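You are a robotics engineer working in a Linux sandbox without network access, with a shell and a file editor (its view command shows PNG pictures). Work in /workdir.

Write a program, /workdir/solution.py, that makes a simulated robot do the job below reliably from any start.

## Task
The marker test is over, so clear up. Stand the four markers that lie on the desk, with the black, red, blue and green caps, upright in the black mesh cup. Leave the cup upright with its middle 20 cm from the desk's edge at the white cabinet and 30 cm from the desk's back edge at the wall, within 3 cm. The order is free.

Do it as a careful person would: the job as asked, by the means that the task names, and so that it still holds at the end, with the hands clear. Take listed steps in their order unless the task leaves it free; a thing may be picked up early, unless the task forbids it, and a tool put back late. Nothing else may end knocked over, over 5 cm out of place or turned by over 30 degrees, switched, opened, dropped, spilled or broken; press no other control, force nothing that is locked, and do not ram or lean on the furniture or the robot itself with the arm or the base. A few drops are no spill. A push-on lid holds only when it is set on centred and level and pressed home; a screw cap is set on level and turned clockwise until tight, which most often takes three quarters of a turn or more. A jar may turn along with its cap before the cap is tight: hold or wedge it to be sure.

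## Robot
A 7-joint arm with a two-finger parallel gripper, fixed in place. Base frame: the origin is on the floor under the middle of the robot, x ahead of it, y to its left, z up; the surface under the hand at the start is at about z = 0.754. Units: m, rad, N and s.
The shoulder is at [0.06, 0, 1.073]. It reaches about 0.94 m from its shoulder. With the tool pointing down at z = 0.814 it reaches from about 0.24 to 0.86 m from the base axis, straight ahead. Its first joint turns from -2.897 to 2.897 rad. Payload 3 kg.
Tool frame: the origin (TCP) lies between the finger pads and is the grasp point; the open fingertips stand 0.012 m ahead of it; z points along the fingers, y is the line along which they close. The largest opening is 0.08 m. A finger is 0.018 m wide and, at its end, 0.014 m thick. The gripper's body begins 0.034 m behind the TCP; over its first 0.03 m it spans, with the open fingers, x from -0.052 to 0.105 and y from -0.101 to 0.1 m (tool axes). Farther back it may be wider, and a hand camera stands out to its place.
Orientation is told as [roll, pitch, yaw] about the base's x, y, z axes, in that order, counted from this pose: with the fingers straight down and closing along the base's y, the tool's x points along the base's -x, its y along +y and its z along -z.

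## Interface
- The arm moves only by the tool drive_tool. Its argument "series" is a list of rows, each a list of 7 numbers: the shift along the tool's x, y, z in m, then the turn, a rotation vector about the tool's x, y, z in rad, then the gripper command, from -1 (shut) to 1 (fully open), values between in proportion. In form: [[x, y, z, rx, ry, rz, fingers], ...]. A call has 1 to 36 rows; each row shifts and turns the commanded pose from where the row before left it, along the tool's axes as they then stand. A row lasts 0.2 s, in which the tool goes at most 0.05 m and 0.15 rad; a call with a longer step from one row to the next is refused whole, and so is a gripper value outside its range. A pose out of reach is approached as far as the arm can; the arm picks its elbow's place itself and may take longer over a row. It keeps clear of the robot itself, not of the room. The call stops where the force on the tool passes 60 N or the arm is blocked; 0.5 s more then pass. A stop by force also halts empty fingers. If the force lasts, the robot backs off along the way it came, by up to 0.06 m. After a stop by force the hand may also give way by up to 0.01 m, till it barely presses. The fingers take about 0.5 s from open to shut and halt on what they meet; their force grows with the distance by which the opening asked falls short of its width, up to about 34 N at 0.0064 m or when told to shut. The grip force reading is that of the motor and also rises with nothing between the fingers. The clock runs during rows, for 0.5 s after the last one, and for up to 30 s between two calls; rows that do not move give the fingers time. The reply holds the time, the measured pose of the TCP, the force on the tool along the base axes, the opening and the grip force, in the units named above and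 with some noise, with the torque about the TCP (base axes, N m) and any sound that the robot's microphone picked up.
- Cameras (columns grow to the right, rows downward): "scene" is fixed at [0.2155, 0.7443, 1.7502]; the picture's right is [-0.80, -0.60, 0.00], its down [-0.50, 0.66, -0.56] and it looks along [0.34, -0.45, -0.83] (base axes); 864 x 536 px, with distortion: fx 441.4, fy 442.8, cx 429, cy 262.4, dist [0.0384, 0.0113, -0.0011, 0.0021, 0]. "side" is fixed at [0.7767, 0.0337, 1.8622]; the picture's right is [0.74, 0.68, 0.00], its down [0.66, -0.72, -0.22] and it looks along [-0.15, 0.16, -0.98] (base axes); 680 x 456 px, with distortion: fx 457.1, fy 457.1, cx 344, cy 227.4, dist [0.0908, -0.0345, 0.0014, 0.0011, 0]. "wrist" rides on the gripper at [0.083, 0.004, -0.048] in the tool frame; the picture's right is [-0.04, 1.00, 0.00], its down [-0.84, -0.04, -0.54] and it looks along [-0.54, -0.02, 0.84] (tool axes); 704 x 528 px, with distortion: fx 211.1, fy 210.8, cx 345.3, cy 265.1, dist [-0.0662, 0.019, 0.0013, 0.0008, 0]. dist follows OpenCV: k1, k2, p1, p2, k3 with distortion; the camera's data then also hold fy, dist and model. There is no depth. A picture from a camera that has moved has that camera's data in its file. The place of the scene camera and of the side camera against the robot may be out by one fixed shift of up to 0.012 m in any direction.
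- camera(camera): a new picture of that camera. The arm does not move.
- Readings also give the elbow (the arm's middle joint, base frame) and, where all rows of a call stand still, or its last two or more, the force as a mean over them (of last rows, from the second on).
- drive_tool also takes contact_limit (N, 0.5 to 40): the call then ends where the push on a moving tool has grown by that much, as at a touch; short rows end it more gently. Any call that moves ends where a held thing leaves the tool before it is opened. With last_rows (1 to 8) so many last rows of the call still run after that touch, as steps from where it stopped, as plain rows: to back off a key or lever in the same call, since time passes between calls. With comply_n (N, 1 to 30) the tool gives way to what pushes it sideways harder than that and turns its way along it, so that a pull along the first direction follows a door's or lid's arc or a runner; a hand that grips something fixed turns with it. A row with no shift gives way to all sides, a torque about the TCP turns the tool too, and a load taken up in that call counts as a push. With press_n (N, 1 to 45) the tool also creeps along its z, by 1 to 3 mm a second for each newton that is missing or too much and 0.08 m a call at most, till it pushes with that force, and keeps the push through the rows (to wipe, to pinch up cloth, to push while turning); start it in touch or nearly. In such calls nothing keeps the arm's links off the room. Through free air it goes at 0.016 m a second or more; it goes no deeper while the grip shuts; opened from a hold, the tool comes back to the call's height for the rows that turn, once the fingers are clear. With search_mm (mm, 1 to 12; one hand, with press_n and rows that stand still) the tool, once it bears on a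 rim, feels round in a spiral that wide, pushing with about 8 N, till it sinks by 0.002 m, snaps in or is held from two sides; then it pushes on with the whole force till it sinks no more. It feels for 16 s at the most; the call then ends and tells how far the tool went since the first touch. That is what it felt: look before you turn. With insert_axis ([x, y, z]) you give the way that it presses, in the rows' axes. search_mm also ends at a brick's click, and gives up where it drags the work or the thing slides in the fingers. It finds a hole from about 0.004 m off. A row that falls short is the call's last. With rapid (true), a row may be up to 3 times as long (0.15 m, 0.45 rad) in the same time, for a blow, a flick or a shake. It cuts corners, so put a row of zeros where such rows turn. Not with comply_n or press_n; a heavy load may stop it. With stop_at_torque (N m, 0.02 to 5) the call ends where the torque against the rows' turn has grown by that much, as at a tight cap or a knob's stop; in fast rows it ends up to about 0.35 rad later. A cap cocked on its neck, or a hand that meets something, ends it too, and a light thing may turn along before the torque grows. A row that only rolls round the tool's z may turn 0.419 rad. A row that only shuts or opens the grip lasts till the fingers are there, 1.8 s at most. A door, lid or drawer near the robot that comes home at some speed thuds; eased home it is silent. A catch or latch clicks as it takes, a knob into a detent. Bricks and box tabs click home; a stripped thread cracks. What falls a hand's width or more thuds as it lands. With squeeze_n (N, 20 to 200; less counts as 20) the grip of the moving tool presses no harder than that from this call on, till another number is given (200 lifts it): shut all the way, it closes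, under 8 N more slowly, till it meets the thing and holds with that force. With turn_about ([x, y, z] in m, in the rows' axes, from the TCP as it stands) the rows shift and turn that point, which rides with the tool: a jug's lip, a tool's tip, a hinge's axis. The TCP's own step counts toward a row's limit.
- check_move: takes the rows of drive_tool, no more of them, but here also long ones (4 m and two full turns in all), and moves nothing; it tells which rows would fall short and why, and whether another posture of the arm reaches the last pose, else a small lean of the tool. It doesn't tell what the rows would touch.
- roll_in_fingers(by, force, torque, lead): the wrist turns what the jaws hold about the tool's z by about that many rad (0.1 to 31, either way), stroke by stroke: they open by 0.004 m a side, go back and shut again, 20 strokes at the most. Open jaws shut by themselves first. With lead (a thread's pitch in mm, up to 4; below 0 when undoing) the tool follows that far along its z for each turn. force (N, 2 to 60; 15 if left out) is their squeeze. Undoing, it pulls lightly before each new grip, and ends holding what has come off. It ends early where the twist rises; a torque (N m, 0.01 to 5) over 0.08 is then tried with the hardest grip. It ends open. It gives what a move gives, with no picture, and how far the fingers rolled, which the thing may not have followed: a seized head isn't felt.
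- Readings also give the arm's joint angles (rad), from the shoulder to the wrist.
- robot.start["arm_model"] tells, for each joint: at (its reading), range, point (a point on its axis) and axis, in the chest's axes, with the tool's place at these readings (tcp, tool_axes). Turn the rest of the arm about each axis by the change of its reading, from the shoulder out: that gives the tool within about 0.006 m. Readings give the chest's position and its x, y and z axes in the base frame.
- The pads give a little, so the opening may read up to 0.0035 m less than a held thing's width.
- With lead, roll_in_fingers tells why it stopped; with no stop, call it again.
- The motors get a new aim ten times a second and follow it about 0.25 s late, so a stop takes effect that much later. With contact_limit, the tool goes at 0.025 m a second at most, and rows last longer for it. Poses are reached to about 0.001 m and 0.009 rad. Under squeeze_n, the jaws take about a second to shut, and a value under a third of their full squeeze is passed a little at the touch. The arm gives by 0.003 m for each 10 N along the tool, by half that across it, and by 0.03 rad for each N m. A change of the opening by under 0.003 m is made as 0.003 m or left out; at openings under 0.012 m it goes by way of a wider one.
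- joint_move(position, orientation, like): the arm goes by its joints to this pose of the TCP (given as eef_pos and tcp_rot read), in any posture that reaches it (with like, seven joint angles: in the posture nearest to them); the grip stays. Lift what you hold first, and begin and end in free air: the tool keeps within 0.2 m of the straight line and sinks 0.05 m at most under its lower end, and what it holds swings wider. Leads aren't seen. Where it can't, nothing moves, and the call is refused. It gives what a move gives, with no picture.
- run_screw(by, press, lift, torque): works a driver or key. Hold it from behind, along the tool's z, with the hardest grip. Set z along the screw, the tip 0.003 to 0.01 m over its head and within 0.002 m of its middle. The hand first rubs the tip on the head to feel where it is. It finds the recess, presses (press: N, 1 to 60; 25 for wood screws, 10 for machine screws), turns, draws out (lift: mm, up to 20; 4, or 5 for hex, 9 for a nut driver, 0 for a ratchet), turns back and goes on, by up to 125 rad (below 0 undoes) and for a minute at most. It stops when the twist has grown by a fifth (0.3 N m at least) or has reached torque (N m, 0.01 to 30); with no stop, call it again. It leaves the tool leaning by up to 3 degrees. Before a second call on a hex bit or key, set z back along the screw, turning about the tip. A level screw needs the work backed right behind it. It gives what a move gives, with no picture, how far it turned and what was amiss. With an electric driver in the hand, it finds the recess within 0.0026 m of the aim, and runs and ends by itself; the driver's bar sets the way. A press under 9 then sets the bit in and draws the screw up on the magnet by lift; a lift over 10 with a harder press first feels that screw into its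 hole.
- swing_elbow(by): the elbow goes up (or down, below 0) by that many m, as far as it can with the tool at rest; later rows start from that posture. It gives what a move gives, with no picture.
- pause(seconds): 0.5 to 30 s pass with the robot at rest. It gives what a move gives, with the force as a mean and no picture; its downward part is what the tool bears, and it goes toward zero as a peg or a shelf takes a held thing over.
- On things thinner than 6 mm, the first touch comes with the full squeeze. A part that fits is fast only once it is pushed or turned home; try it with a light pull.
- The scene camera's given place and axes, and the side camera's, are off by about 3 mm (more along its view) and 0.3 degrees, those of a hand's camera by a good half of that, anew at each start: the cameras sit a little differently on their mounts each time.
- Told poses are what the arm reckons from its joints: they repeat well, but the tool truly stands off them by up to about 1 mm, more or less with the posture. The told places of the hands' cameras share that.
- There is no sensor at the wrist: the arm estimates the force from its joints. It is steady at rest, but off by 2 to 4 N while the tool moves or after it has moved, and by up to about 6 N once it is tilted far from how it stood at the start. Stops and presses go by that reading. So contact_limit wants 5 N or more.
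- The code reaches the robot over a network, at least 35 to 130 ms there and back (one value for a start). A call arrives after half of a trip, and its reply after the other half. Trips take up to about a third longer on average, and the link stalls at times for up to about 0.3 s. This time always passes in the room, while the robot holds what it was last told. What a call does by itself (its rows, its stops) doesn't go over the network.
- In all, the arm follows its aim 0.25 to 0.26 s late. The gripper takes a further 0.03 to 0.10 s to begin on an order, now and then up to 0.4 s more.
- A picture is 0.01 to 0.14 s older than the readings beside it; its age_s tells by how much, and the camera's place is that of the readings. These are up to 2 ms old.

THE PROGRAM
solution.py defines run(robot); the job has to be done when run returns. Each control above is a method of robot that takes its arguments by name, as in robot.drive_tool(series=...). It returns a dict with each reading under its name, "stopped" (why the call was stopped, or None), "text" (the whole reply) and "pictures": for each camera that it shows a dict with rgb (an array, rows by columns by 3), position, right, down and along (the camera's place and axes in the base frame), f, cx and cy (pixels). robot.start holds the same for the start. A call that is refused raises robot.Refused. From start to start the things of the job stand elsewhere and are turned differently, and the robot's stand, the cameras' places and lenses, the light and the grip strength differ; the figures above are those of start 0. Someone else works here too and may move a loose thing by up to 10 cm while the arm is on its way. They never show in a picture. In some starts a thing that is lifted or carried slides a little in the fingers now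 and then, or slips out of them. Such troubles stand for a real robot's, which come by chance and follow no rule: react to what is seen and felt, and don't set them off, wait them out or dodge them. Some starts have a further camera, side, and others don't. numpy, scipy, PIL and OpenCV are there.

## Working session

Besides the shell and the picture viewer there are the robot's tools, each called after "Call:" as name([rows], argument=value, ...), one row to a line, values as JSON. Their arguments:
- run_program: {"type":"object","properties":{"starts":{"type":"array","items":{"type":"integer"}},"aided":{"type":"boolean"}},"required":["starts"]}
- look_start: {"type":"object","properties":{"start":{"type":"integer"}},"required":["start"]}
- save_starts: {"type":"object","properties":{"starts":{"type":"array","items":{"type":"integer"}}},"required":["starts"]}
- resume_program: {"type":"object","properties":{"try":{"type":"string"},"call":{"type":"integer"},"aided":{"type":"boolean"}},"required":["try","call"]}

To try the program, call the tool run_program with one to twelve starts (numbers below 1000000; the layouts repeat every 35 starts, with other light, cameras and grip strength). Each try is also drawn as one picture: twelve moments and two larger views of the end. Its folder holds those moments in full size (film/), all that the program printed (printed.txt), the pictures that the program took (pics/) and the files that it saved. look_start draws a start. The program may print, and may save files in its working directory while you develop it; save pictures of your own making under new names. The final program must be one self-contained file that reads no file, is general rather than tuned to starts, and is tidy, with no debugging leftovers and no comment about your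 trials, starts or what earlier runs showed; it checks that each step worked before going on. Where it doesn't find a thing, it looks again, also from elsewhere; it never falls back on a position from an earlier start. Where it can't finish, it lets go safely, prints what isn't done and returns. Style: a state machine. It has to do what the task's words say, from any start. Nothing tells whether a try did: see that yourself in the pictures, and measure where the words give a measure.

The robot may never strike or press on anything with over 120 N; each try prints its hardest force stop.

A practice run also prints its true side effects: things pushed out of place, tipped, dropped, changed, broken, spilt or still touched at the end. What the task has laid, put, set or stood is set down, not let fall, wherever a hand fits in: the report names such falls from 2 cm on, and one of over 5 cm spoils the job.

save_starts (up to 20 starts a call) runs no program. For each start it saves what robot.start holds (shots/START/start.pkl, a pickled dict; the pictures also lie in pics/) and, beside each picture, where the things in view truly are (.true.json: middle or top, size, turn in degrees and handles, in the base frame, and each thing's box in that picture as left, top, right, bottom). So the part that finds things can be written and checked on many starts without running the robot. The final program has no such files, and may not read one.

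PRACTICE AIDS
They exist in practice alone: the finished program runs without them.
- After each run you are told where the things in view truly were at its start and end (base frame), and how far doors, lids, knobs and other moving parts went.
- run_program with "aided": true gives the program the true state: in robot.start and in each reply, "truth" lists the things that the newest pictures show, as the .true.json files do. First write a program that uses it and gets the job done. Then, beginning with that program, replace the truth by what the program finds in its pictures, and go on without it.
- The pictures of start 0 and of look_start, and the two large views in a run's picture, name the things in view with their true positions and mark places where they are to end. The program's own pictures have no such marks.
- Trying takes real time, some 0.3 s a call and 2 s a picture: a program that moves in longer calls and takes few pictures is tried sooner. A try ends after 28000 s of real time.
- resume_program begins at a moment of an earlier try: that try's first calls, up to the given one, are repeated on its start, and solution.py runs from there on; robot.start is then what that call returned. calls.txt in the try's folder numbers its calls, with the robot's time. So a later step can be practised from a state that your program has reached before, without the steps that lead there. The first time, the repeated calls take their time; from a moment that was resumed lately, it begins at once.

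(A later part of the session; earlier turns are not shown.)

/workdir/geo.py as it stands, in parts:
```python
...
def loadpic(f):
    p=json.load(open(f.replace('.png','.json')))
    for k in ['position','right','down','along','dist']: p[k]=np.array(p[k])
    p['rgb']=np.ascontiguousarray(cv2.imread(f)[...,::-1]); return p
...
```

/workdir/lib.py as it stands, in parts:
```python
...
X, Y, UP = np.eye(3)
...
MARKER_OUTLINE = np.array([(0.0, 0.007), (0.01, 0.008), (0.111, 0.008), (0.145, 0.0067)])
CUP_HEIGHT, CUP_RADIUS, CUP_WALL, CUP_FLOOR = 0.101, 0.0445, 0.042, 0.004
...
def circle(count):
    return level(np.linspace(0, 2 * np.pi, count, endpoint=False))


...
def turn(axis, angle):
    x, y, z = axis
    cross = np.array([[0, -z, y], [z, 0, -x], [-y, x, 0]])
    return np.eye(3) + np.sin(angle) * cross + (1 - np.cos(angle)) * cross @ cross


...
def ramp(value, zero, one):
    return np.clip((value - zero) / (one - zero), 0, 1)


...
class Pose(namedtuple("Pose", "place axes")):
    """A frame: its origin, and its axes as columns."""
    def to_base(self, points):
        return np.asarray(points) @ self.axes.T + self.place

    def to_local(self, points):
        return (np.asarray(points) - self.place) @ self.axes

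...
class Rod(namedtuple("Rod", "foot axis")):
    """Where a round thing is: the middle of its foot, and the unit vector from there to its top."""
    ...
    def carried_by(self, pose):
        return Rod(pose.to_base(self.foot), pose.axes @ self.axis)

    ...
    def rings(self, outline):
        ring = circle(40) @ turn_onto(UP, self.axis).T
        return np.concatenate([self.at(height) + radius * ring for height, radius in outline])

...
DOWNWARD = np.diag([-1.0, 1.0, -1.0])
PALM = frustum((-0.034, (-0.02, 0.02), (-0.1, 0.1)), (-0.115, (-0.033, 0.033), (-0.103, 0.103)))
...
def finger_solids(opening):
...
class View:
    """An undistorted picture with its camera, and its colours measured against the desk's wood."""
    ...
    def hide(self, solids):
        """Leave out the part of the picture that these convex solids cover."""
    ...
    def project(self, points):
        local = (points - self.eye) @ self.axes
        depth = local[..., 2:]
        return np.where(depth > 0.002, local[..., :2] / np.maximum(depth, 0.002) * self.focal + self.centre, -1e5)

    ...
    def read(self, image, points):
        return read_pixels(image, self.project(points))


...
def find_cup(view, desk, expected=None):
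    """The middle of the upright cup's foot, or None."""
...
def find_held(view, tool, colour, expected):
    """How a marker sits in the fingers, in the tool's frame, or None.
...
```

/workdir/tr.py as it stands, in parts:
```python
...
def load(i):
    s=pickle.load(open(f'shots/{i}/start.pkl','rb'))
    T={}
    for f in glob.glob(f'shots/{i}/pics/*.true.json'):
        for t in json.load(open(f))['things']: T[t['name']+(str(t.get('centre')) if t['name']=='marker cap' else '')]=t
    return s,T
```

View /workdir/runs/017_start110/film.png

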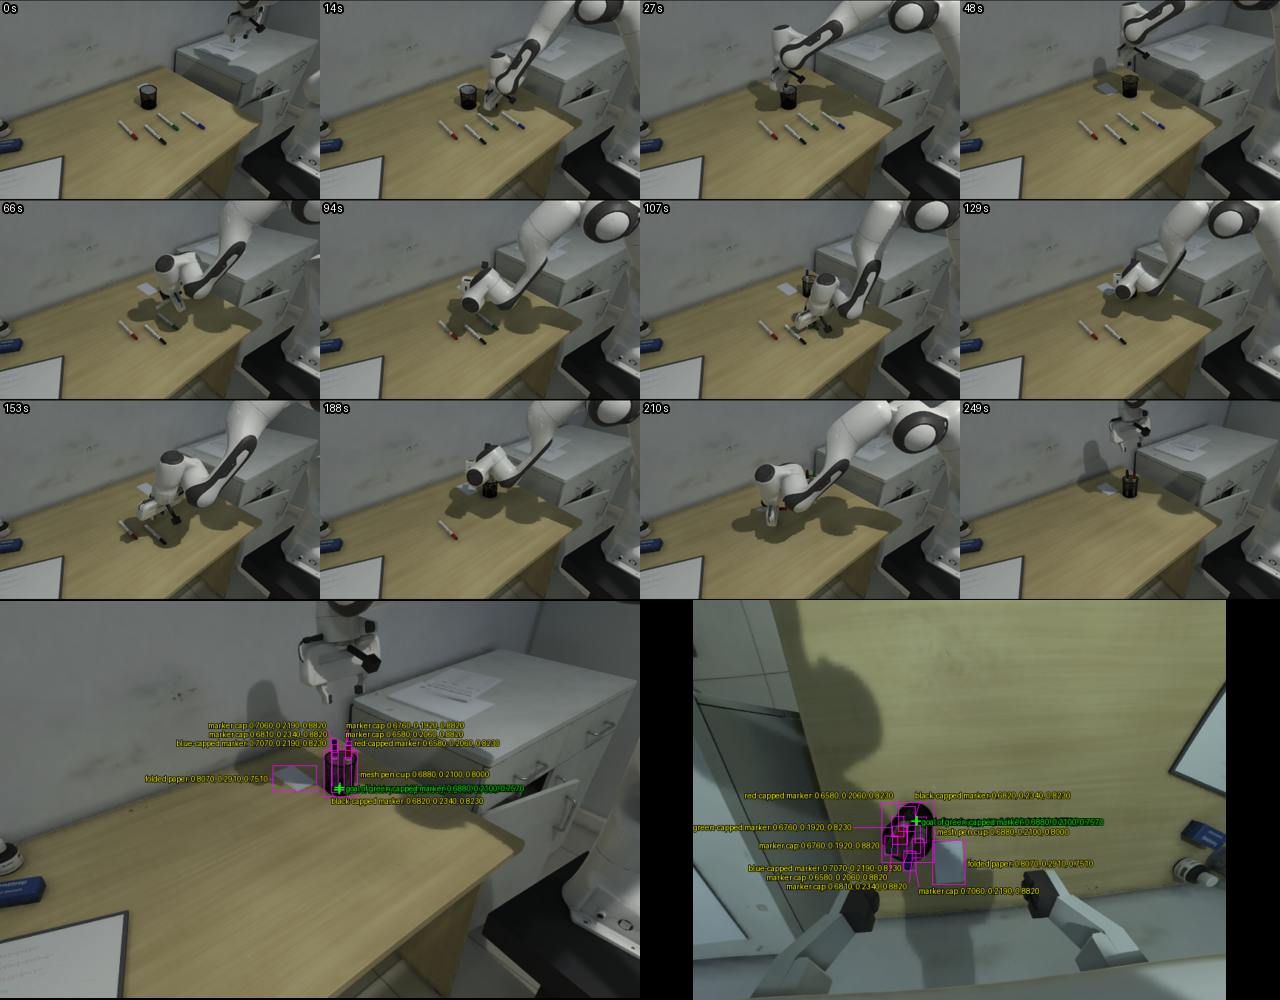

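```bash
cd /workdir && python - <<'E'
import glob,cv2,numpy as np,geo
from lib import turn,UP
F=sorted(glob.glob('runs/017_start110/pics/*wrist.png'))
cup=np.array([.688,.21,.75]); R=turn(UP,np.radians(6)); out=[]
for f in (F[-1],F[-2]):
    p=geo.loadpic(f); im=np.clip(p['rgb']*1.4,0,255).astype(np.uint8)
    for a,b in (((.3,-.2,0),(.3,.5,0)),((.3,-.2,0),(-.3,-.2,0))):
        for u,v in geo.project(p,cup+np.linspace(a,b,25)@R.T):
            if 0<u<2000 and 0<v<2000: cv2.circle(im,(int(round(u)),int(round(v))),2,(255,0,0),-1)
    out.append(im)
cv2.imwrite('v/check.png',np.hstack(out)[...,::-1])
E
```

```text
(no output)
```

View /workdir/v/check.png

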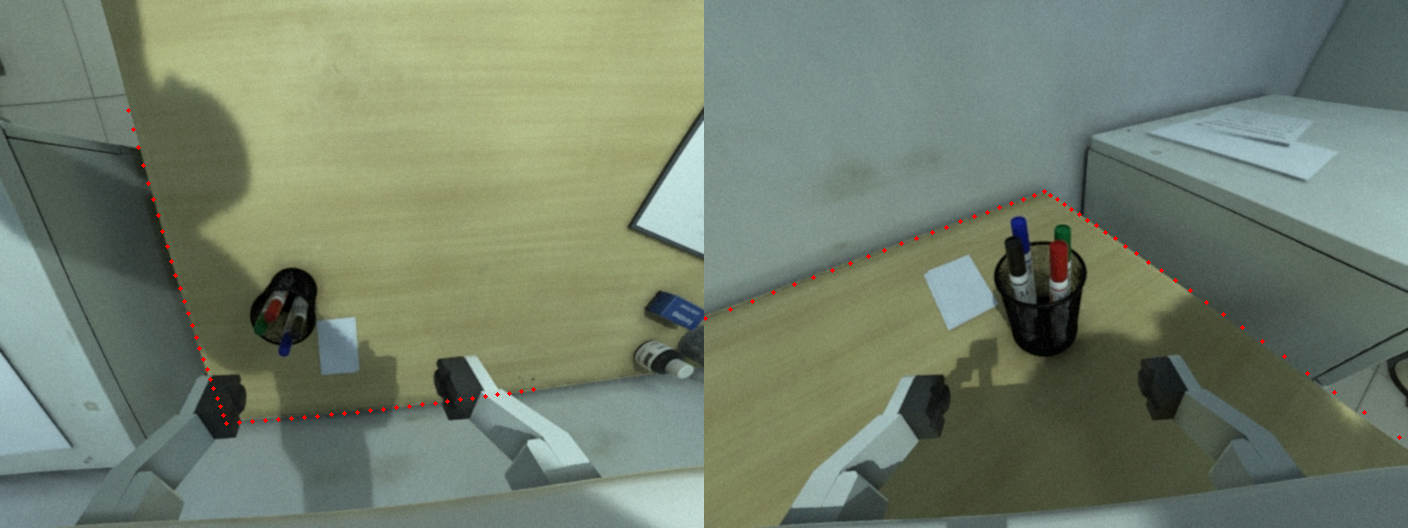

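Call:
run_program(starts=[116,117,118,119,120,121,122,123,124,125,126,127])

```text
start 116: the program ran to its end; ended at 261 s after 164 calls; force stops 0; side effects: none; picture: runs/018_start116/film.png
truly, at the start (base frame, m): mesh pen cup middle [0.837, 0.108, 0.796], turned -20.0 degrees; wooden desk top [0.643, 0.384, 0.746], turned -84.0 degrees; black-capped marker middle [0.42, 0.41, 0.754], turned -84.0 degrees; red-capped marker middle [0.511, 0.5, 0.754], turned -84.0 degrees; blue-capped marker middle [0.402, 0.207, 0.754], turned -84.0 degrees; green-capped marker middle [0.461, 0.314, 0.754], turned -84.0 degrees; marker cap middle [0.343, 0.2, 0.755], turned -84.0 degrees; marker cap middle [0.402, 0.307, 0.755], turned -84.0 degrees; marker cap middle [0.361, 0.404, 0.755], turned -84.0 degrees
truly, at the end (base frame, m): mesh pen cup middle [0.653, 0.162, 0.796], turned -27.0 degrees; wooden desk top [0.643, 0.384, 0.746], turned -84.0 degrees; black-capped marker middle [0.657, 0.191, 0.819], turned 39.0 degrees; red-capped marker middle [0.627, 0.164, 0.819], turned 40.0 degrees; blue-capped marker middle [0.673, 0.167, 0.819], turned 40.0 degrees; green-capped marker middle [0.644, 0.141, 0.819], turned 40.0 degrees; marker cap middle [0.626, 0.164, 0.878], turned 40.0 degrees; marker cap middle [0.657, 0.192, 0.878], turned 39.0 degrees; marker cap middle [0.643, 0.142, 0.878], turned 40.0 degrees; marker cap middle [0.672, 0.168, 0.878], turned 40.0 degrees; folded paper middle [0.773, 0.245, 0.747], its own corners [[0.706, 0.274, 0.746], [0.715, 0.204, 0.748], [0.838, 0.214, 0.748], [0.829, 0.29, 0.746]], 39% lying open
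Done: the four markers stand in the cup, and the cup is in its place.

start 117: the program ran to its end; ended at 255 s after 157 calls; force stops 0; side effects: none; picture: runs/018_start117/film.png
truly, at the start (base frame, m): mesh pen cup middle [0.623, -0.024, 0.794], turned -110.0 degrees; wooden desk top [0.721, 0.31, 0.744], turned -87.0 degrees; black-capped marker middle [0.5, 0.35, 0.752], turned -87.0 degrees; red-capped marker middle [0.597, 0.435, 0.752], turned -87.0 degrees; blue-capped marker middle [0.469, 0.149, 0.752], turned -87.0 degrees; green-capped marker middle [0.535, 0.252, 0.752], turned -87.0 degrees; marker cap middle [0.476, 0.249, 0.752], turned -87.0 degrees; marker cap middle [0.41, 0.146, 0.752], turned -87.0 degrees; marker cap middle [0.441, 0.348, 0.752], turned -87.0 degrees; marker cap middle [0.538, 0.432, 0.752], turned -87.0 degrees
truly, at the end (base frame, m): mesh pen cup middle [0.728, 0.093, 0.794], turned -111.0 degrees; wooden desk top [0.721, 0.31, 0.744], turned -87.0 degrees; black-capped marker middle [0.727, 0.121, 0.816], turned 44.0 degrees; red-capped marker middle [0.698, 0.099, 0.816], turned 34.0 degrees; blue-capped marker middle [0.746, 0.099, 0.816], turned 43.0 degrees; green-capped marker middle [0.709, 0.077, 0.816], turned 67.0 degrees; marker cap middle [0.698, 0.1, 0.876], turned 34.0 degrees; marker cap middle [0.726, 0.121, 0.876], turned 44.0 degrees; marker cap middle [0.708, 0.077, 0.876], turned 67.0 degrees; marker cap middle [0.745, 0.099, 0.876], turned 43.0 degrees; folded paper middle [0.842, 0.164, 0.744], its own corners [[0.777, 0.197, 0.744], [0.781, 0.126, 0.745], [0.905, 0.129, 0.745], [0.901, 0.205, 0.744]], 39% lying open
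Done: the four markers stand in the cup, and the cup is in its place.

start 118: the program ran to its end; ended at 238 s after 151 calls; force stops 0; side effects: none; picture: runs/018_start118/film.png
truly, at the start (base frame, m): mesh pen cup middle [0.876, 0.223, 0.807], turned 14.0 degrees; wooden desk top [0.625, 0.39, 0.756], turned -84.0 degrees; black-capped marker middle [0.403, 0.417, 0.764], turned -84.0 degrees; red-capped marker middle [0.494, 0.507, 0.764], turned -84.0 degrees; blue-capped marker middle [0.384, 0.214, 0.764], turned -84.0 degrees; green-capped marker middle [0.443, 0.32, 0.764], turned -84.0 degrees; marker cap middle [0.384, 0.314, 0.765], turned -84.0 degrees; marker cap middle [0.325, 0.207, 0.765], turned -84.0 degrees; marker cap middle [0.344, 0.41, 0.765], turned -84.0 degrees
truly, at the end (base frame, m): mesh pen cup middle [0.644, 0.173, 0.807], turned 11.0 degrees; wooden desk top [0.625, 0.39, 0.756], turned -84.0 degrees; black-capped marker middle [0.647, 0.199, 0.829], turned 41.0 degrees; red-capped marker middle [0.616, 0.182, 0.829], turned 27.0 degrees; blue-capped marker middle [0.665, 0.178, 0.829], turned 40.0 degrees; green-capped marker middle [0.628, 0.159, 0.829], turned 41.0 degrees; marker cap middle [0.616, 0.182, 0.888], turned 27.0 degrees; marker cap middle [0.647, 0.2, 0.888], turned 41.0 degrees; marker cap middle [0.627, 0.16, 0.888], turned 41.0 degrees; marker cap middle [0.664, 0.179, 0.888], turned 40.0 degrees; folded paper middle [0.755, 0.251, 0.757], its own corners [[0.689, 0.281, 0.756], [0.697, 0.21, 0.758], [0.82, 0.22, 0.758], [0.812, 0.296, 0.756]], 39% lying open
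Done: the four markers stand in the cup, and the cup is in its place.

start 119: the program ran to its end; ended at 241 s after 157 calls; force stops 0; side effects: none; picture: runs/018_start119/film.png
truly, at the start (base frame, m): mesh pen cup middle [0.59, -0.081, 0.801], turned 135.0 degrees; wooden desk top [0.724, 0.261, 0.75], turned -93.0 degrees; black-capped marker middle [0.508, 0.321, 0.758], turned -93.0 degrees; red-capped marker middle [0.612, 0.396, 0.758], turned -93.0 degrees; blue-capped marker middle [0.458, 0.123, 0.758], turned -93.0 degrees; green-capped marker middle [0.533, 0.22, 0.758], turned -93.0 degrees
truly, at the end (base frame, m): mesh pen cup middle [0.7, 0.042, 0.801], turned 134.0 degrees; wooden desk top [0.724, 0.261, 0.75], turned -93.0 degrees; black-capped marker middle [0.709, 0.067, 0.823], turned 25.0 degrees; red-capped marker middle [0.676, 0.048, 0.823], turned 27.0 degrees; blue-capped marker middle [0.724, 0.046, 0.823], turned 28.0 degrees; green-capped marker middle [0.688, 0.023, 0.823], turned 28.0 degrees; marker cap middle [0.675, 0.048, 0.882], turned 27.0 degrees; marker cap middle [0.708, 0.068, 0.882], turned 25.0 degrees; marker cap middle [0.688, 0.024, 0.882], turned 28.0 degrees; marker cap middle [0.724, 0.047, 0.882], turned 28.0 degrees; folded paper middle [0.831, 0.104, 0.751], its own corners [[0.77, 0.143, 0.75], [0.767, 0.072, 0.752], [0.89, 0.063, 0.752], [0.894, 0.139, 0.75]], 39% lying open
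Done: the four markers stand in the cup, and the cup is in its place.

start 120: the program ran to its end; ended at 246 s after 155 calls; force stops 0; side effects: none; picture: runs/018_start120/film.png
truly, at the start (base frame, m): mesh pen cup middle [0.85, 0.054, 0.797], turned -143.0 degrees; wooden desk top [0.726, 0.338, 0.746], turned -87.0 degrees; black-capped marker middle [0.505, 0.376, 0.754], turned -87.0 degrees; red-capped marker middle [0.601, 0.462, 0.754], turned -87.0 degrees; blue-capped marker middle [0.476, 0.175, 0.754], turned -87.0 degrees; green-capped marker middle [0.54, 0.278, 0.754], turned -87.0 degrees
truly, at the end (base frame, m): mesh pen cup middle [0.728, 0.119, 0.797], turned -143.0 degrees; wooden desk top [0.726, 0.338, 0.746], turned -87.0 degrees; black-capped marker middle [0.737, 0.142, 0.819], turned 34.0 degrees; red-capped marker middle [0.702, 0.119, 0.819], turned 34.0 degrees; blue-capped marker middle [0.752, 0.12, 0.819], turned 34.0 degrees; green-capped marker middle [0.717, 0.099, 0.819], turned 38.0 degrees; marker cap middle [0.702, 0.119, 0.878], turned 34.0 degrees; marker cap middle [0.736, 0.142, 0.878], turned 34.0 degrees; marker cap middle [0.716, 0.1, 0.878], turned 38.0 degrees; marker cap middle [0.751, 0.121, 0.878], turned 34.0 degrees; folded paper middle [0.848, 0.193, 0.747], its own corners [[0.783, 0.226, 0.746], [0.788, 0.154, 0.748], [0.912, 0.158, 0.748], [0.907, 0.235, 0.746]], 39% lying open
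Done: the four markers stand in the cup, and the cup is in its place.

start 121: the program ran to its end; ended at 243 s after 155 calls; force stops 0; side effects: none; picture: runs/018_start121/film.png
truly, at the start (base frame, m): mesh pen cup middle [0.804, 0.086, 0.799], turned -56.0 degrees; wooden desk top [0.747, 0.342, 0.748], turned -90.0 degrees; black-capped marker middle [0.528, 0.392, 0.756], turned -90.0 degrees; red-capped marker middle [0.628, 0.472, 0.756], turned -90.0 degrees; blue-capped marker middle [0.488, 0.192, 0.756], turned -90.0 degrees; green-capped marker middle [0.558, 0.292, 0.756], turned -90.0 degrees; marker cap middle [0.469, 0.392, 0.757], turned -90.0 degrees; marker cap middle [0.499, 0.292, 0.757], turned -90.0 degrees; marker cap middle [0.569, 0.472, 0.757], turned -90.0 degrees
truly, at the end (base frame, m): mesh pen cup middle [0.728, 0.124, 0.799], turned -58.0 degrees; wooden desk top [0.747, 0.342, 0.748], turned -90.0 degrees; black-capped marker middle [0.734, 0.153, 0.821], turned 35.0 degrees; red-capped marker middle [0.703, 0.131, 0.821], turned 23.0 degrees; blue-capped marker middle [0.752, 0.128, 0.821], turned 29.0 degrees; green-capped marker middle [0.718, 0.105, 0.821], turned 26.0 degrees; marker cap middle [0.702, 0.132, 0.88], turned 23.0 degrees; marker cap middle [0.734, 0.154, 0.88], turned 35.0 degrees; marker cap middle [0.717, 0.106, 0.88], turned 26.0 degrees; marker cap middle [0.752, 0.129, 0.88], turned 29.0 degrees; folded paper middle [0.861, 0.19, 0.749], its own corners [[0.798, 0.226, 0.748], [0.799, 0.155, 0.75], [0.923, 0.152, 0.75], [0.922, 0.229, 0.748]], 39% lying open
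Done: the four markers stand in the cup, and the cup is in its place.

start 122: the program ran to its end; ended at 245 s after 155 calls; force stops 0; side effects: none; picture: runs/018_start122/film.png
truly, at the start (base frame, m): mesh pen cup middle [0.78, -0.048, 0.8], turned 179.0 degrees; wooden desk top [0.712, 0.282, 0.749], turned -92.0 degrees; black-capped marker middle [0.495, 0.338, 0.757], turned -92.0 degrees; red-capped marker middle [0.598, 0.415, 0.757], turned -92.0 degrees; blue-capped marker middle [0.449, 0.139, 0.757], turned -92.0 degrees; green-capped marker middle [0.522, 0.237, 0.757], turned -92.0 degrees
truly, at the end (base frame, m): mesh pen cup middle [0.694, 0.06, 0.8], turned 176.0 degrees; wooden desk top [0.712, 0.282, 0.749], turned -92.0 degrees; black-capped marker middle [0.705, 0.082, 0.822], turned 30.0 degrees; red-capped marker middle [0.668, 0.065, 0.822], turned 30.0 degrees; blue-capped marker middle [0.715, 0.061, 0.822], turned 30.0 degrees; green-capped marker middle [0.681, 0.04, 0.822], turned 29.0 degrees; marker cap middle [0.668, 0.066, 0.881], turned 30.0 degrees; marker cap middle [0.705, 0.083, 0.881], turned 30.0 degrees; marker cap middle [0.68, 0.04, 0.881], turned 29.0 degrees; marker cap middle [0.715, 0.062, 0.881], turned 30.0 degrees; folded paper middle [0.822, 0.127, 0.75], its own corners [[0.76, 0.165, 0.749], [0.758, 0.093, 0.751], [0.882, 0.087, 0.751], [0.884, 0.163, 0.749]], 39% lying open
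Done: the four markers stand in the cup, and the cup is in its place.

start 123: the program ran to its end; ended at 255 s after 155 calls; force stops 0; side effects: none; picture: runs/018_start123/film.png
truly, at the start (base frame, m): mesh pen cup middle [0.638, 0.055, 0.791], turned 92.0 degrees; wooden desk top [0.779, 0.319, 0.74], turned -94.0 degrees; black-capped marker middle [0.564, 0.383, 0.748], turned -94.0 degrees; red-capped marker middle [0.669, 0.456, 0.748], turned -94.0 degrees; blue-capped marker middle [0.512, 0.186, 0.748], turned -94.0 degrees; green-capped marker middle [0.588, 0.281, 0.748], turned -94.0 degrees; marker cap middle [0.453, 0.189, 0.749], turned -94.0 degrees; marker cap middle [0.529, 0.285, 0.749], turned -94.0 degrees; marker cap middle [0.505, 0.386, 0.749], turned -94.0 degrees
truly, at the end (base frame, m): mesh pen cup middle [0.754, 0.103, 0.791], turned 90.0 degrees; wooden desk top [0.779, 0.319, 0.74], turned -94.0 degrees; black-capped marker middle [0.762, 0.13, 0.813], turned 33.0 degrees; red-capped marker middle [0.727, 0.112, 0.813], turned 36.0 degrees; blue-capped marker middle [0.776, 0.107, 0.813], turned 32.0 degrees; green-capped marker middle [0.742, 0.087, 0.813], turned 42.0 degrees; marker cap middle [0.727, 0.113, 0.872], turned 36.0 degrees; marker cap middle [0.762, 0.13, 0.872], turned 33.0 degrees; marker cap middle [0.741, 0.087, 0.872], turned 42.0 degrees; marker cap middle [0.775, 0.108, 0.872], turned 32.0 degrees; folded paper middle [0.884, 0.161, 0.741], its own corners [[0.823, 0.201, 0.74], [0.819, 0.13, 0.742], [0.943, 0.119, 0.742], [0.947, 0.196, 0.74]], 39% lying open
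Done: the four markers stand in the cup, and the cup is in its place.

start 124: the program ran to its end; ended at 261 s after 154 calls; force stops 0; side effects: none; picture: runs/018_start124/film.png
truly, at the start (base frame, m): mesh pen cup middle [0.905, 0.087, 0.792], turned -114.0 degrees; wooden desk top [0.749, 0.342, 0.742], turned -90.0 degrees; black-capped marker middle [0.53, 0.391, 0.749], turned -90.0 degrees; red-capped marker middle [0.629, 0.471, 0.749], turned -90.0 degrees; blue-capped marker middle [0.49, 0.191, 0.749], turned -90.0 degrees; green-capped marker middle [0.56, 0.291, 0.749], turned -90.0 degrees; marker cap middle [0.431, 0.19, 0.75], turned -90.0 degrees; marker cap middle [0.501, 0.291, 0.75], turned -90.0 degrees
truly, at the end (base frame, m): mesh pen cup middle [0.74, 0.12, 0.792], turned -117.0 degrees; wooden desk top [0.749, 0.342, 0.742], turned -90.0 degrees; black-capped marker middle [0.749, 0.144, 0.814], turned 25.0 degrees; red-capped marker middle [0.714, 0.127, 0.814], turned 25.0 degrees; blue-capped marker middle [0.764, 0.122, 0.814], turned 31.0 degrees; green-capped marker middle [0.728, 0.103, 0.814], turned 23.0 degrees; marker cap middle [0.714, 0.128, 0.873], turned 25.0 degrees; marker cap middle [0.749, 0.145, 0.873], turned 25.0 degrees; marker cap middle [0.728, 0.104, 0.873], turned 23.0 degrees; marker cap middle [0.764, 0.123, 0.873], turned 31.0 degrees; folded paper middle [0.864, 0.191, 0.742], its own corners [[0.8, 0.227, 0.742], [0.801, 0.155, 0.743], [0.925, 0.153, 0.743], [0.924, 0.23, 0.742]], 39% lying open
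Done: the four markers stand in the cup, and the cup is in its place.

start 125: the program ran to its end; ended at 154 s after 98 calls; force stops 0; side effects: none; picture: runs/018_start125/film.png
truly, at the start (base frame, m): mesh pen cup middle [0.73, 0.466, 0.808], turned 104.0 degrees; wooden desk top [0.478, 0.716, 0.758], turned -83.0 degrees; black-capped marker middle [0.255, 0.741, 0.766], turned -83.0 degrees; red-capped marker middle [0.345, 0.832, 0.766], turned -83.0 degrees; blue-capped marker middle [0.239, 0.538, 0.766], turned -83.0 degrees; green-capped marker middle [0.297, 0.645, 0.766], turned -83.0 degrees; blank sheet middle [0.628, -0.008, 0.864], its own corners [[0.463, 0.069, 0.867], [0.501, -0.137, 0.864], [0.793, -0.085, 0.864], [0.756, 0.122, 0.867]], 100% lying open
truly, at the end (base frame, m): mesh pen cup middle [0.486, 0.501, 0.808], turned 102.0 degrees; wooden desk top [0.478, 0.716, 0.758], turned -83.0 degrees; black-capped marker middle [0.255, 0.741, 0.766], turned -83.0 degrees; red-capped marker middle [0.345, 0.832, 0.766], turned -83.0 degrees; blue-capped marker middle [0.5, 0.51, 0.831], turned 71.0 degrees; green-capped marker middle [0.297, 0.645, 0.766], turned -83.0 degrees; marker cap middle [0.499, 0.511, 0.89], turned 71.0 degrees; folded paper middle [0.61, 0.579, 0.759], its own corners [[0.543, 0.608, 0.758], [0.551, 0.537, 0.76], [0.675, 0.548, 0.76], [0.665, 0.625, 0.758]], 39% lying open; marker cap middle [0.238, 0.638, 0.767], turned -83.0 degrees; marker cap middle [0.197, 0.734, 0.767], turned -83.0 degrees; marker cap middle [0.287, 0.825, 0.767], turned -83.0 degrees
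Not done: the black marker is not in the cup; the red marker is not in the cup; the blue marker is not in the cup; the green marker is not in the cup.

start 126: the program ran to its end; ended at 243 s after 156 calls; force stops 0; side effects: none; picture: runs/018_start126/film.png
truly, at the start (base frame, m): mesh pen cup middle [0.627, -0.022, 0.811], turned -148.0 degrees; wooden desk top [0.671, 0.322, 0.76], turned -88.0 degrees; black-capped marker middle [0.451, 0.363, 0.768], turned -88.0 degrees; red-capped marker middle [0.547, 0.447, 0.768], turned -88.0 degrees; blue-capped marker middle [0.419, 0.161, 0.768], turned -88.0 degrees; green-capped marker middle [0.485, 0.264, 0.768], turned -88.0 degrees; marker cap middle [0.392, 0.36, 0.769], turned -88.0 degrees
truly, at the end (base frame, m): mesh pen cup middle [0.672, 0.103, 0.811], turned -148.0 degrees; wooden desk top [0.671, 0.322, 0.76], turned -88.0 degrees; black-capped marker middle [0.68, 0.125, 0.833], turned 33.0 degrees; red-capped marker middle [0.647, 0.107, 0.833], turned 32.0 degrees; blue-capped marker middle [0.693, 0.107, 0.833], turned 39.0 degrees; green-capped marker middle [0.657, 0.084, 0.833], turned 49.0 degrees; marker cap middle [0.647, 0.108, 0.892], turned 32.0 degrees; marker cap middle [0.68, 0.126, 0.892], turned 33.0 degrees; marker cap middle [0.656, 0.084, 0.892], turned 49.0 degrees; marker cap middle [0.693, 0.107, 0.892], turned 39.0 degrees; folded paper middle [0.792, 0.175, 0.761], its own corners [[0.727, 0.208, 0.76], [0.731, 0.137, 0.762], [0.855, 0.139, 0.762], [0.851, 0.216, 0.76]], 39% lying open
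Done: the four markers stand in the cup, and the cup is in its place.

start 127: the program ran to its end; ended at 251 s after 155 calls; force stops 0; side effects: none; picture: runs/018_start127/film.png
truly, at the start (base frame, m): mesh pen cup middle [0.919, 0.087, 0.792], turned 143.0 degrees; wooden desk top [0.683, 0.337, 0.742], turned -87.0 degrees; black-capped marker middle [0.461, 0.374, 0.749], turned -87.0 degrees; red-capped marker middle [0.556, 0.46, 0.749], turned -87.0 degrees; blue-capped marker middle [0.433, 0.172, 0.749], turned -87.0 degrees; green-capped marker middle [0.497, 0.276, 0.749], turned -87.0 degrees
truly, at the end (base frame, m): mesh pen cup middle [0.68, 0.122, 0.792], turned 141.0 degrees; wooden desk top [0.683, 0.337, 0.742], turned -87.0 degrees; black-capped marker middle [0.688, 0.145, 0.814], turned 37.0 degrees; red-capped marker middle [0.654, 0.127, 0.814], turned 35.0 degrees; blue-capped marker middle [0.704, 0.124, 0.814], turned 34.0 degrees; green-capped marker middle [0.666, 0.104, 0.814], turned 47.0 degrees; marker cap middle [0.653, 0.127, 0.874], turned 35.0 degrees; marker cap middle [0.688, 0.146, 0.873], turned 37.0 degrees; marker cap middle [0.665, 0.104, 0.873], turned 47.0 degrees; marker cap middle [0.703, 0.124, 0.873], turned 34.0 degrees; folded paper middle [0.806, 0.193, 0.742], its own corners [[0.74, 0.225, 0.742], [0.745, 0.154, 0.743], [0.869, 0.158, 0.743], [0.864, 0.235, 0.742]], 39% lying open
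Done: the four markers stand in the cup, and the cup is in its place.
```

```bash
cd /workdir && awk '{printf "%s:%s ", $1, substr($4,1,1)}' runs/018_start125/calls.txt; echo; python - <<'E'
import glob,cv2,numpy as np,geo
from lib import *
np.set_printoptions(precision=4,suppress=True)
F=sorted(glob.glob('runs/018_start125/pics/*wrist.png'))
desk=Pose(np.array([.817,.334,.758]),turn(UP,np.radians(7)))
cup=np.array([.486,.501,.758])
for i,f in enumerate(F[:17]):
    v=View(geo.loadpic(f)); print(i,f[-14:],v.eye,find_cup(v,desk,cup if i>4 else None))
ims=[cv2.resize(cv2.imread(f),None,fx=.65,fy=.65,interpolation=cv2.INTER_AREA) for f in F[8:14]]
cv2.imwrite('v/s125.png',np.vstack([np.hstack(ims[:3]),np.hstack(ims[3:])]))
E
```

```text
1:c 2:c 3:j 4:c 5:j 6:d 7:d 8:d 9:d 10:d 11:d 12:j 13:d 14:c 15:j 16:c 17:j 18:c 19:j 20:c 21:j 22:c 23:j 24:c 25:d 26:d 27:d 28:d 29:d 30:d 31:d 32:d 33:d 34:d 35:d 36:d 37:c 38:d 39:j 40:j 41:c 42:j 43:c 44:d 45:d 46:d 47:j 48:j 49:j 50:c 51:j 52:c 53:j 54:c 55:j 56:c 57:j 58:c 59:j 60:c 61:j 62:c 63:j 64:c 65:j 66:c 67:j 68:c 69:d 70:d 71:d 72:d 73:j 74:c 75:j 76:c 77:j 78:c 79:j 80:c 81:j 82:c 83:j 84:c 85:j 86:c 87:j 88:c 89:j 90:c 91:j 92:c 93:d 94:d 95:d 96:d 97:d 98:d 
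0 /000_wrist.png [0.4196 0.2263 1.1475] [0.7278 0.4601 0.758 ]
1 /004_wrist.png [0.3243 0.5576 1.1514] [0.7234 0.465  0.758 ]
2 /017_wrist.png [0.3097 0.5658 1.156 ] [0.7238 0.4649 0.758 ]
3 /019_wrist.png [0.5935 0.4321 1.0004] [0.7301 0.465  0.758 ]
4 /021_wrist.png [0.6122 0.4419 0.9258] None
5 /024_wrist.png [0.5994 0.4333 0.9995] [0.6466 0.4783 0.758 ]
6 /026_wrist.png [0.5451 0.4578 1.0221] [0.6443 0.478  0.758 ]
7 /028_wrist.png [0.5424 0.4576 0.9469] None
8 /045_wrist.png [0.3867 0.4761 1.0106] [0.485  0.4998 0.758 ]
9 /050_wrist.png [0.1093 0.5289 0.9224] None
10 /052_wrist.png [0.1063 0.5288 0.843 ] None
11 /061_wrist.png [0.3267 0.6182 1.0397] [0.4917 0.5016 0.758 ]
12 /063_wrist.png [0.4529 0.5291 1.1271] None
13 /066_wrist.png [0.3338 0.6209 1.04  ] [0.4917 0.5017 0.758 ]
14 /068_wrist.png [0.4519 0.5293 1.1265] None
15 /071_wrist.png [0.3351 0.6204 1.0413] [0.4919 0.5016 0.758 ]
16 /073_wrist.png [0.4509 0.5366 1.1261] None
```

View /workdir/v/s125.png

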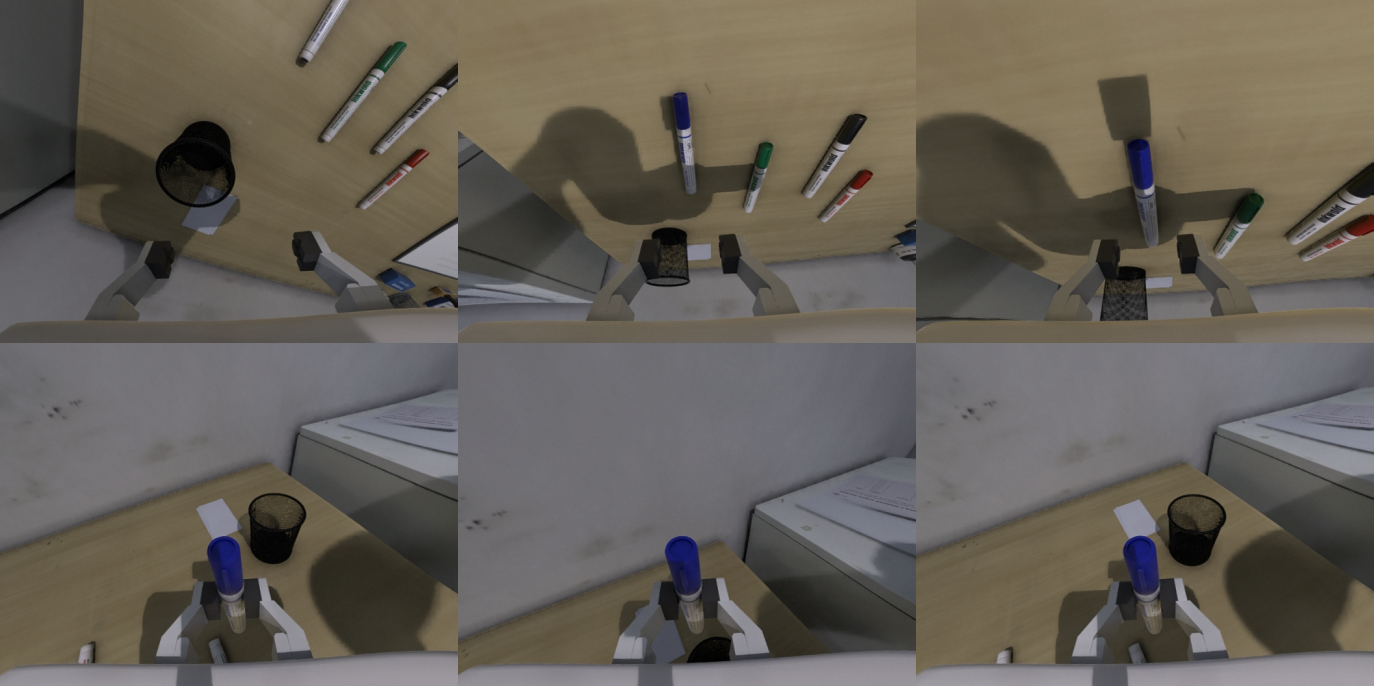

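```bash
cd /workdir && cat runs/018_start125/pics/063_wrist.json | head -c 900; echo; ls runs/018_start125; cat > u.py <<'E'
import glob,cv2,numpy as np,geo,pickle
from lib import *
np.set_printoptions(precision=4,suppress=True)
def campose(p): return Pose(np.array(p['position']),np.array([p['right'],p['down'],p['along']]).T)
def mount(s):
    st=pickle.load(open(f'shots/{s}/start.pkl','rb')); C=campose(st['pictures']['wrist'])
    return Pose(C.to_local(st['eef_pos']),C.axes.T@Rotation.from_euler('xyz',st['tcp_rot']).as_matrix()@DOWNWARD)
def uview(f,M,w):
    p=geo.loadpic(f); C=campose(p); T=Pose(C.to_base(M.place),C.axes@M.axes)
    return View(p,[T.to_base(s) for s in finger_solids(w)+[PALM]]),T
E
```

```text
{"position": [0.4529, 0.5291, 1.1271], "right": [-0.2874, -0.9515, -0.1102], "down": [-0.5171, 0.2509, -0.8183], "along": [0.8063, -0.1782, -0.5641], "f": 253.6, "cx": 347.9, "cy": 272.0, "fy": 252.9, "dist": [-0.0797, 0.0167, 0.001, -0.0014, 0], "model": "radial", "age_s": 0.022}
calls.txt
film
film.png
pics
printed.txt
solution.py
```

Call:
save_starts(starts=[125])

```text
shots/125: start.pkl, pics/000_scene.true.json, pics/000_wrist.true.json, pics/000_side.true.json
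```

```bash
cd /workdir && python - <<'E'
from u import *
M=mount(125); F=sorted(glob.glob('runs/018_start125/pics/*wrist.png'))
exp=Rod(np.array([-.0938,0,.0313]),np.array([.9664,0,-.257])); cup=np.array([.4917,.5016,.758]); out=[]
for i in range(11,19):
    v,T=uview(F[i],M,.015); s=find_held(v,T,'blue',exp); v.hide([(s or exp).carried_by(T).rings(MARKER_OUTLINE)])
    floor = cup + np.vstack([radius * circle(24) for radius in np.arange(0.005, 0.036, 0.005)])
    dark = ramp(v.light, -1.0, -1.5) * v.visible
    print(i,s,v.read(dark, floor).sum(),v.read(v.visible, floor).sum())
    if i in(12,20):
        im=np.repeat(np.clip(np.exp(v.light)*150,0,255)[...,None],3,2); im[...,0]+=60*(v.visible==0); im=np.clip(im,0,255).astype(np.uint8)
        im=cv2.resize(im,None,fx=2,fy=2)
        for u in v.project(floor): cv2.circle(im,tuple((2*u).astype(int).tolist()),1,(0,0,255),-1)
        for u in v.project(cup+CUP_HEIGHT*UP+CUP_RADIUS*circle(40)): cv2.circle(im,tuple((2*u).astype(int).tolist()),2,(0,255,0),-1)
        cv2.imwrite('v/s125b.png',im[550:,400:1100])
E
```

```text
11 Rod(foot=array([-0.0983, -0.0004,  0.0088]), axis=array([ 0.9993,  0.    , -0.0364])) 168.0 168.0
12 Rod(foot=array([-0.0983, -0.0003,  0.0104]), axis=array([ 0.9989,  0.    , -0.0467])) 0.0 8.934185
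13 Rod(foot=array([-0.0939, -0.0004,  0.0358]), axis=array([ 0.9719,  0.    , -0.2354])) 168.0 168.0
14 Rod(foot=array([-0.0984, -0.0004,  0.0122]), axis=array([ 0.9985,  0.    , -0.0553])) 0.0 5.085786
15 Rod(foot=array([-0.0942, -0.0004,  0.0351]), axis=array([ 0.974 ,  0.    , -0.2266])) 168.0 168.0
16 Rod(foot=array([-0.0983, -0.0004,  0.0117]), axis=array([ 0.9988,  0.    , -0.0497])) 0.0 3.0
17 Rod(foot=array([-0.0943, -0.0004,  0.034 ]), axis=array([ 0.9762,  0.    , -0.2169])) 168.0 168.0
18 Rod(foot=array([-0.0983, -0.0004,  0.0104]), axis=array([ 0.9993,  0.    , -0.0366])) 0.0 2.0
```

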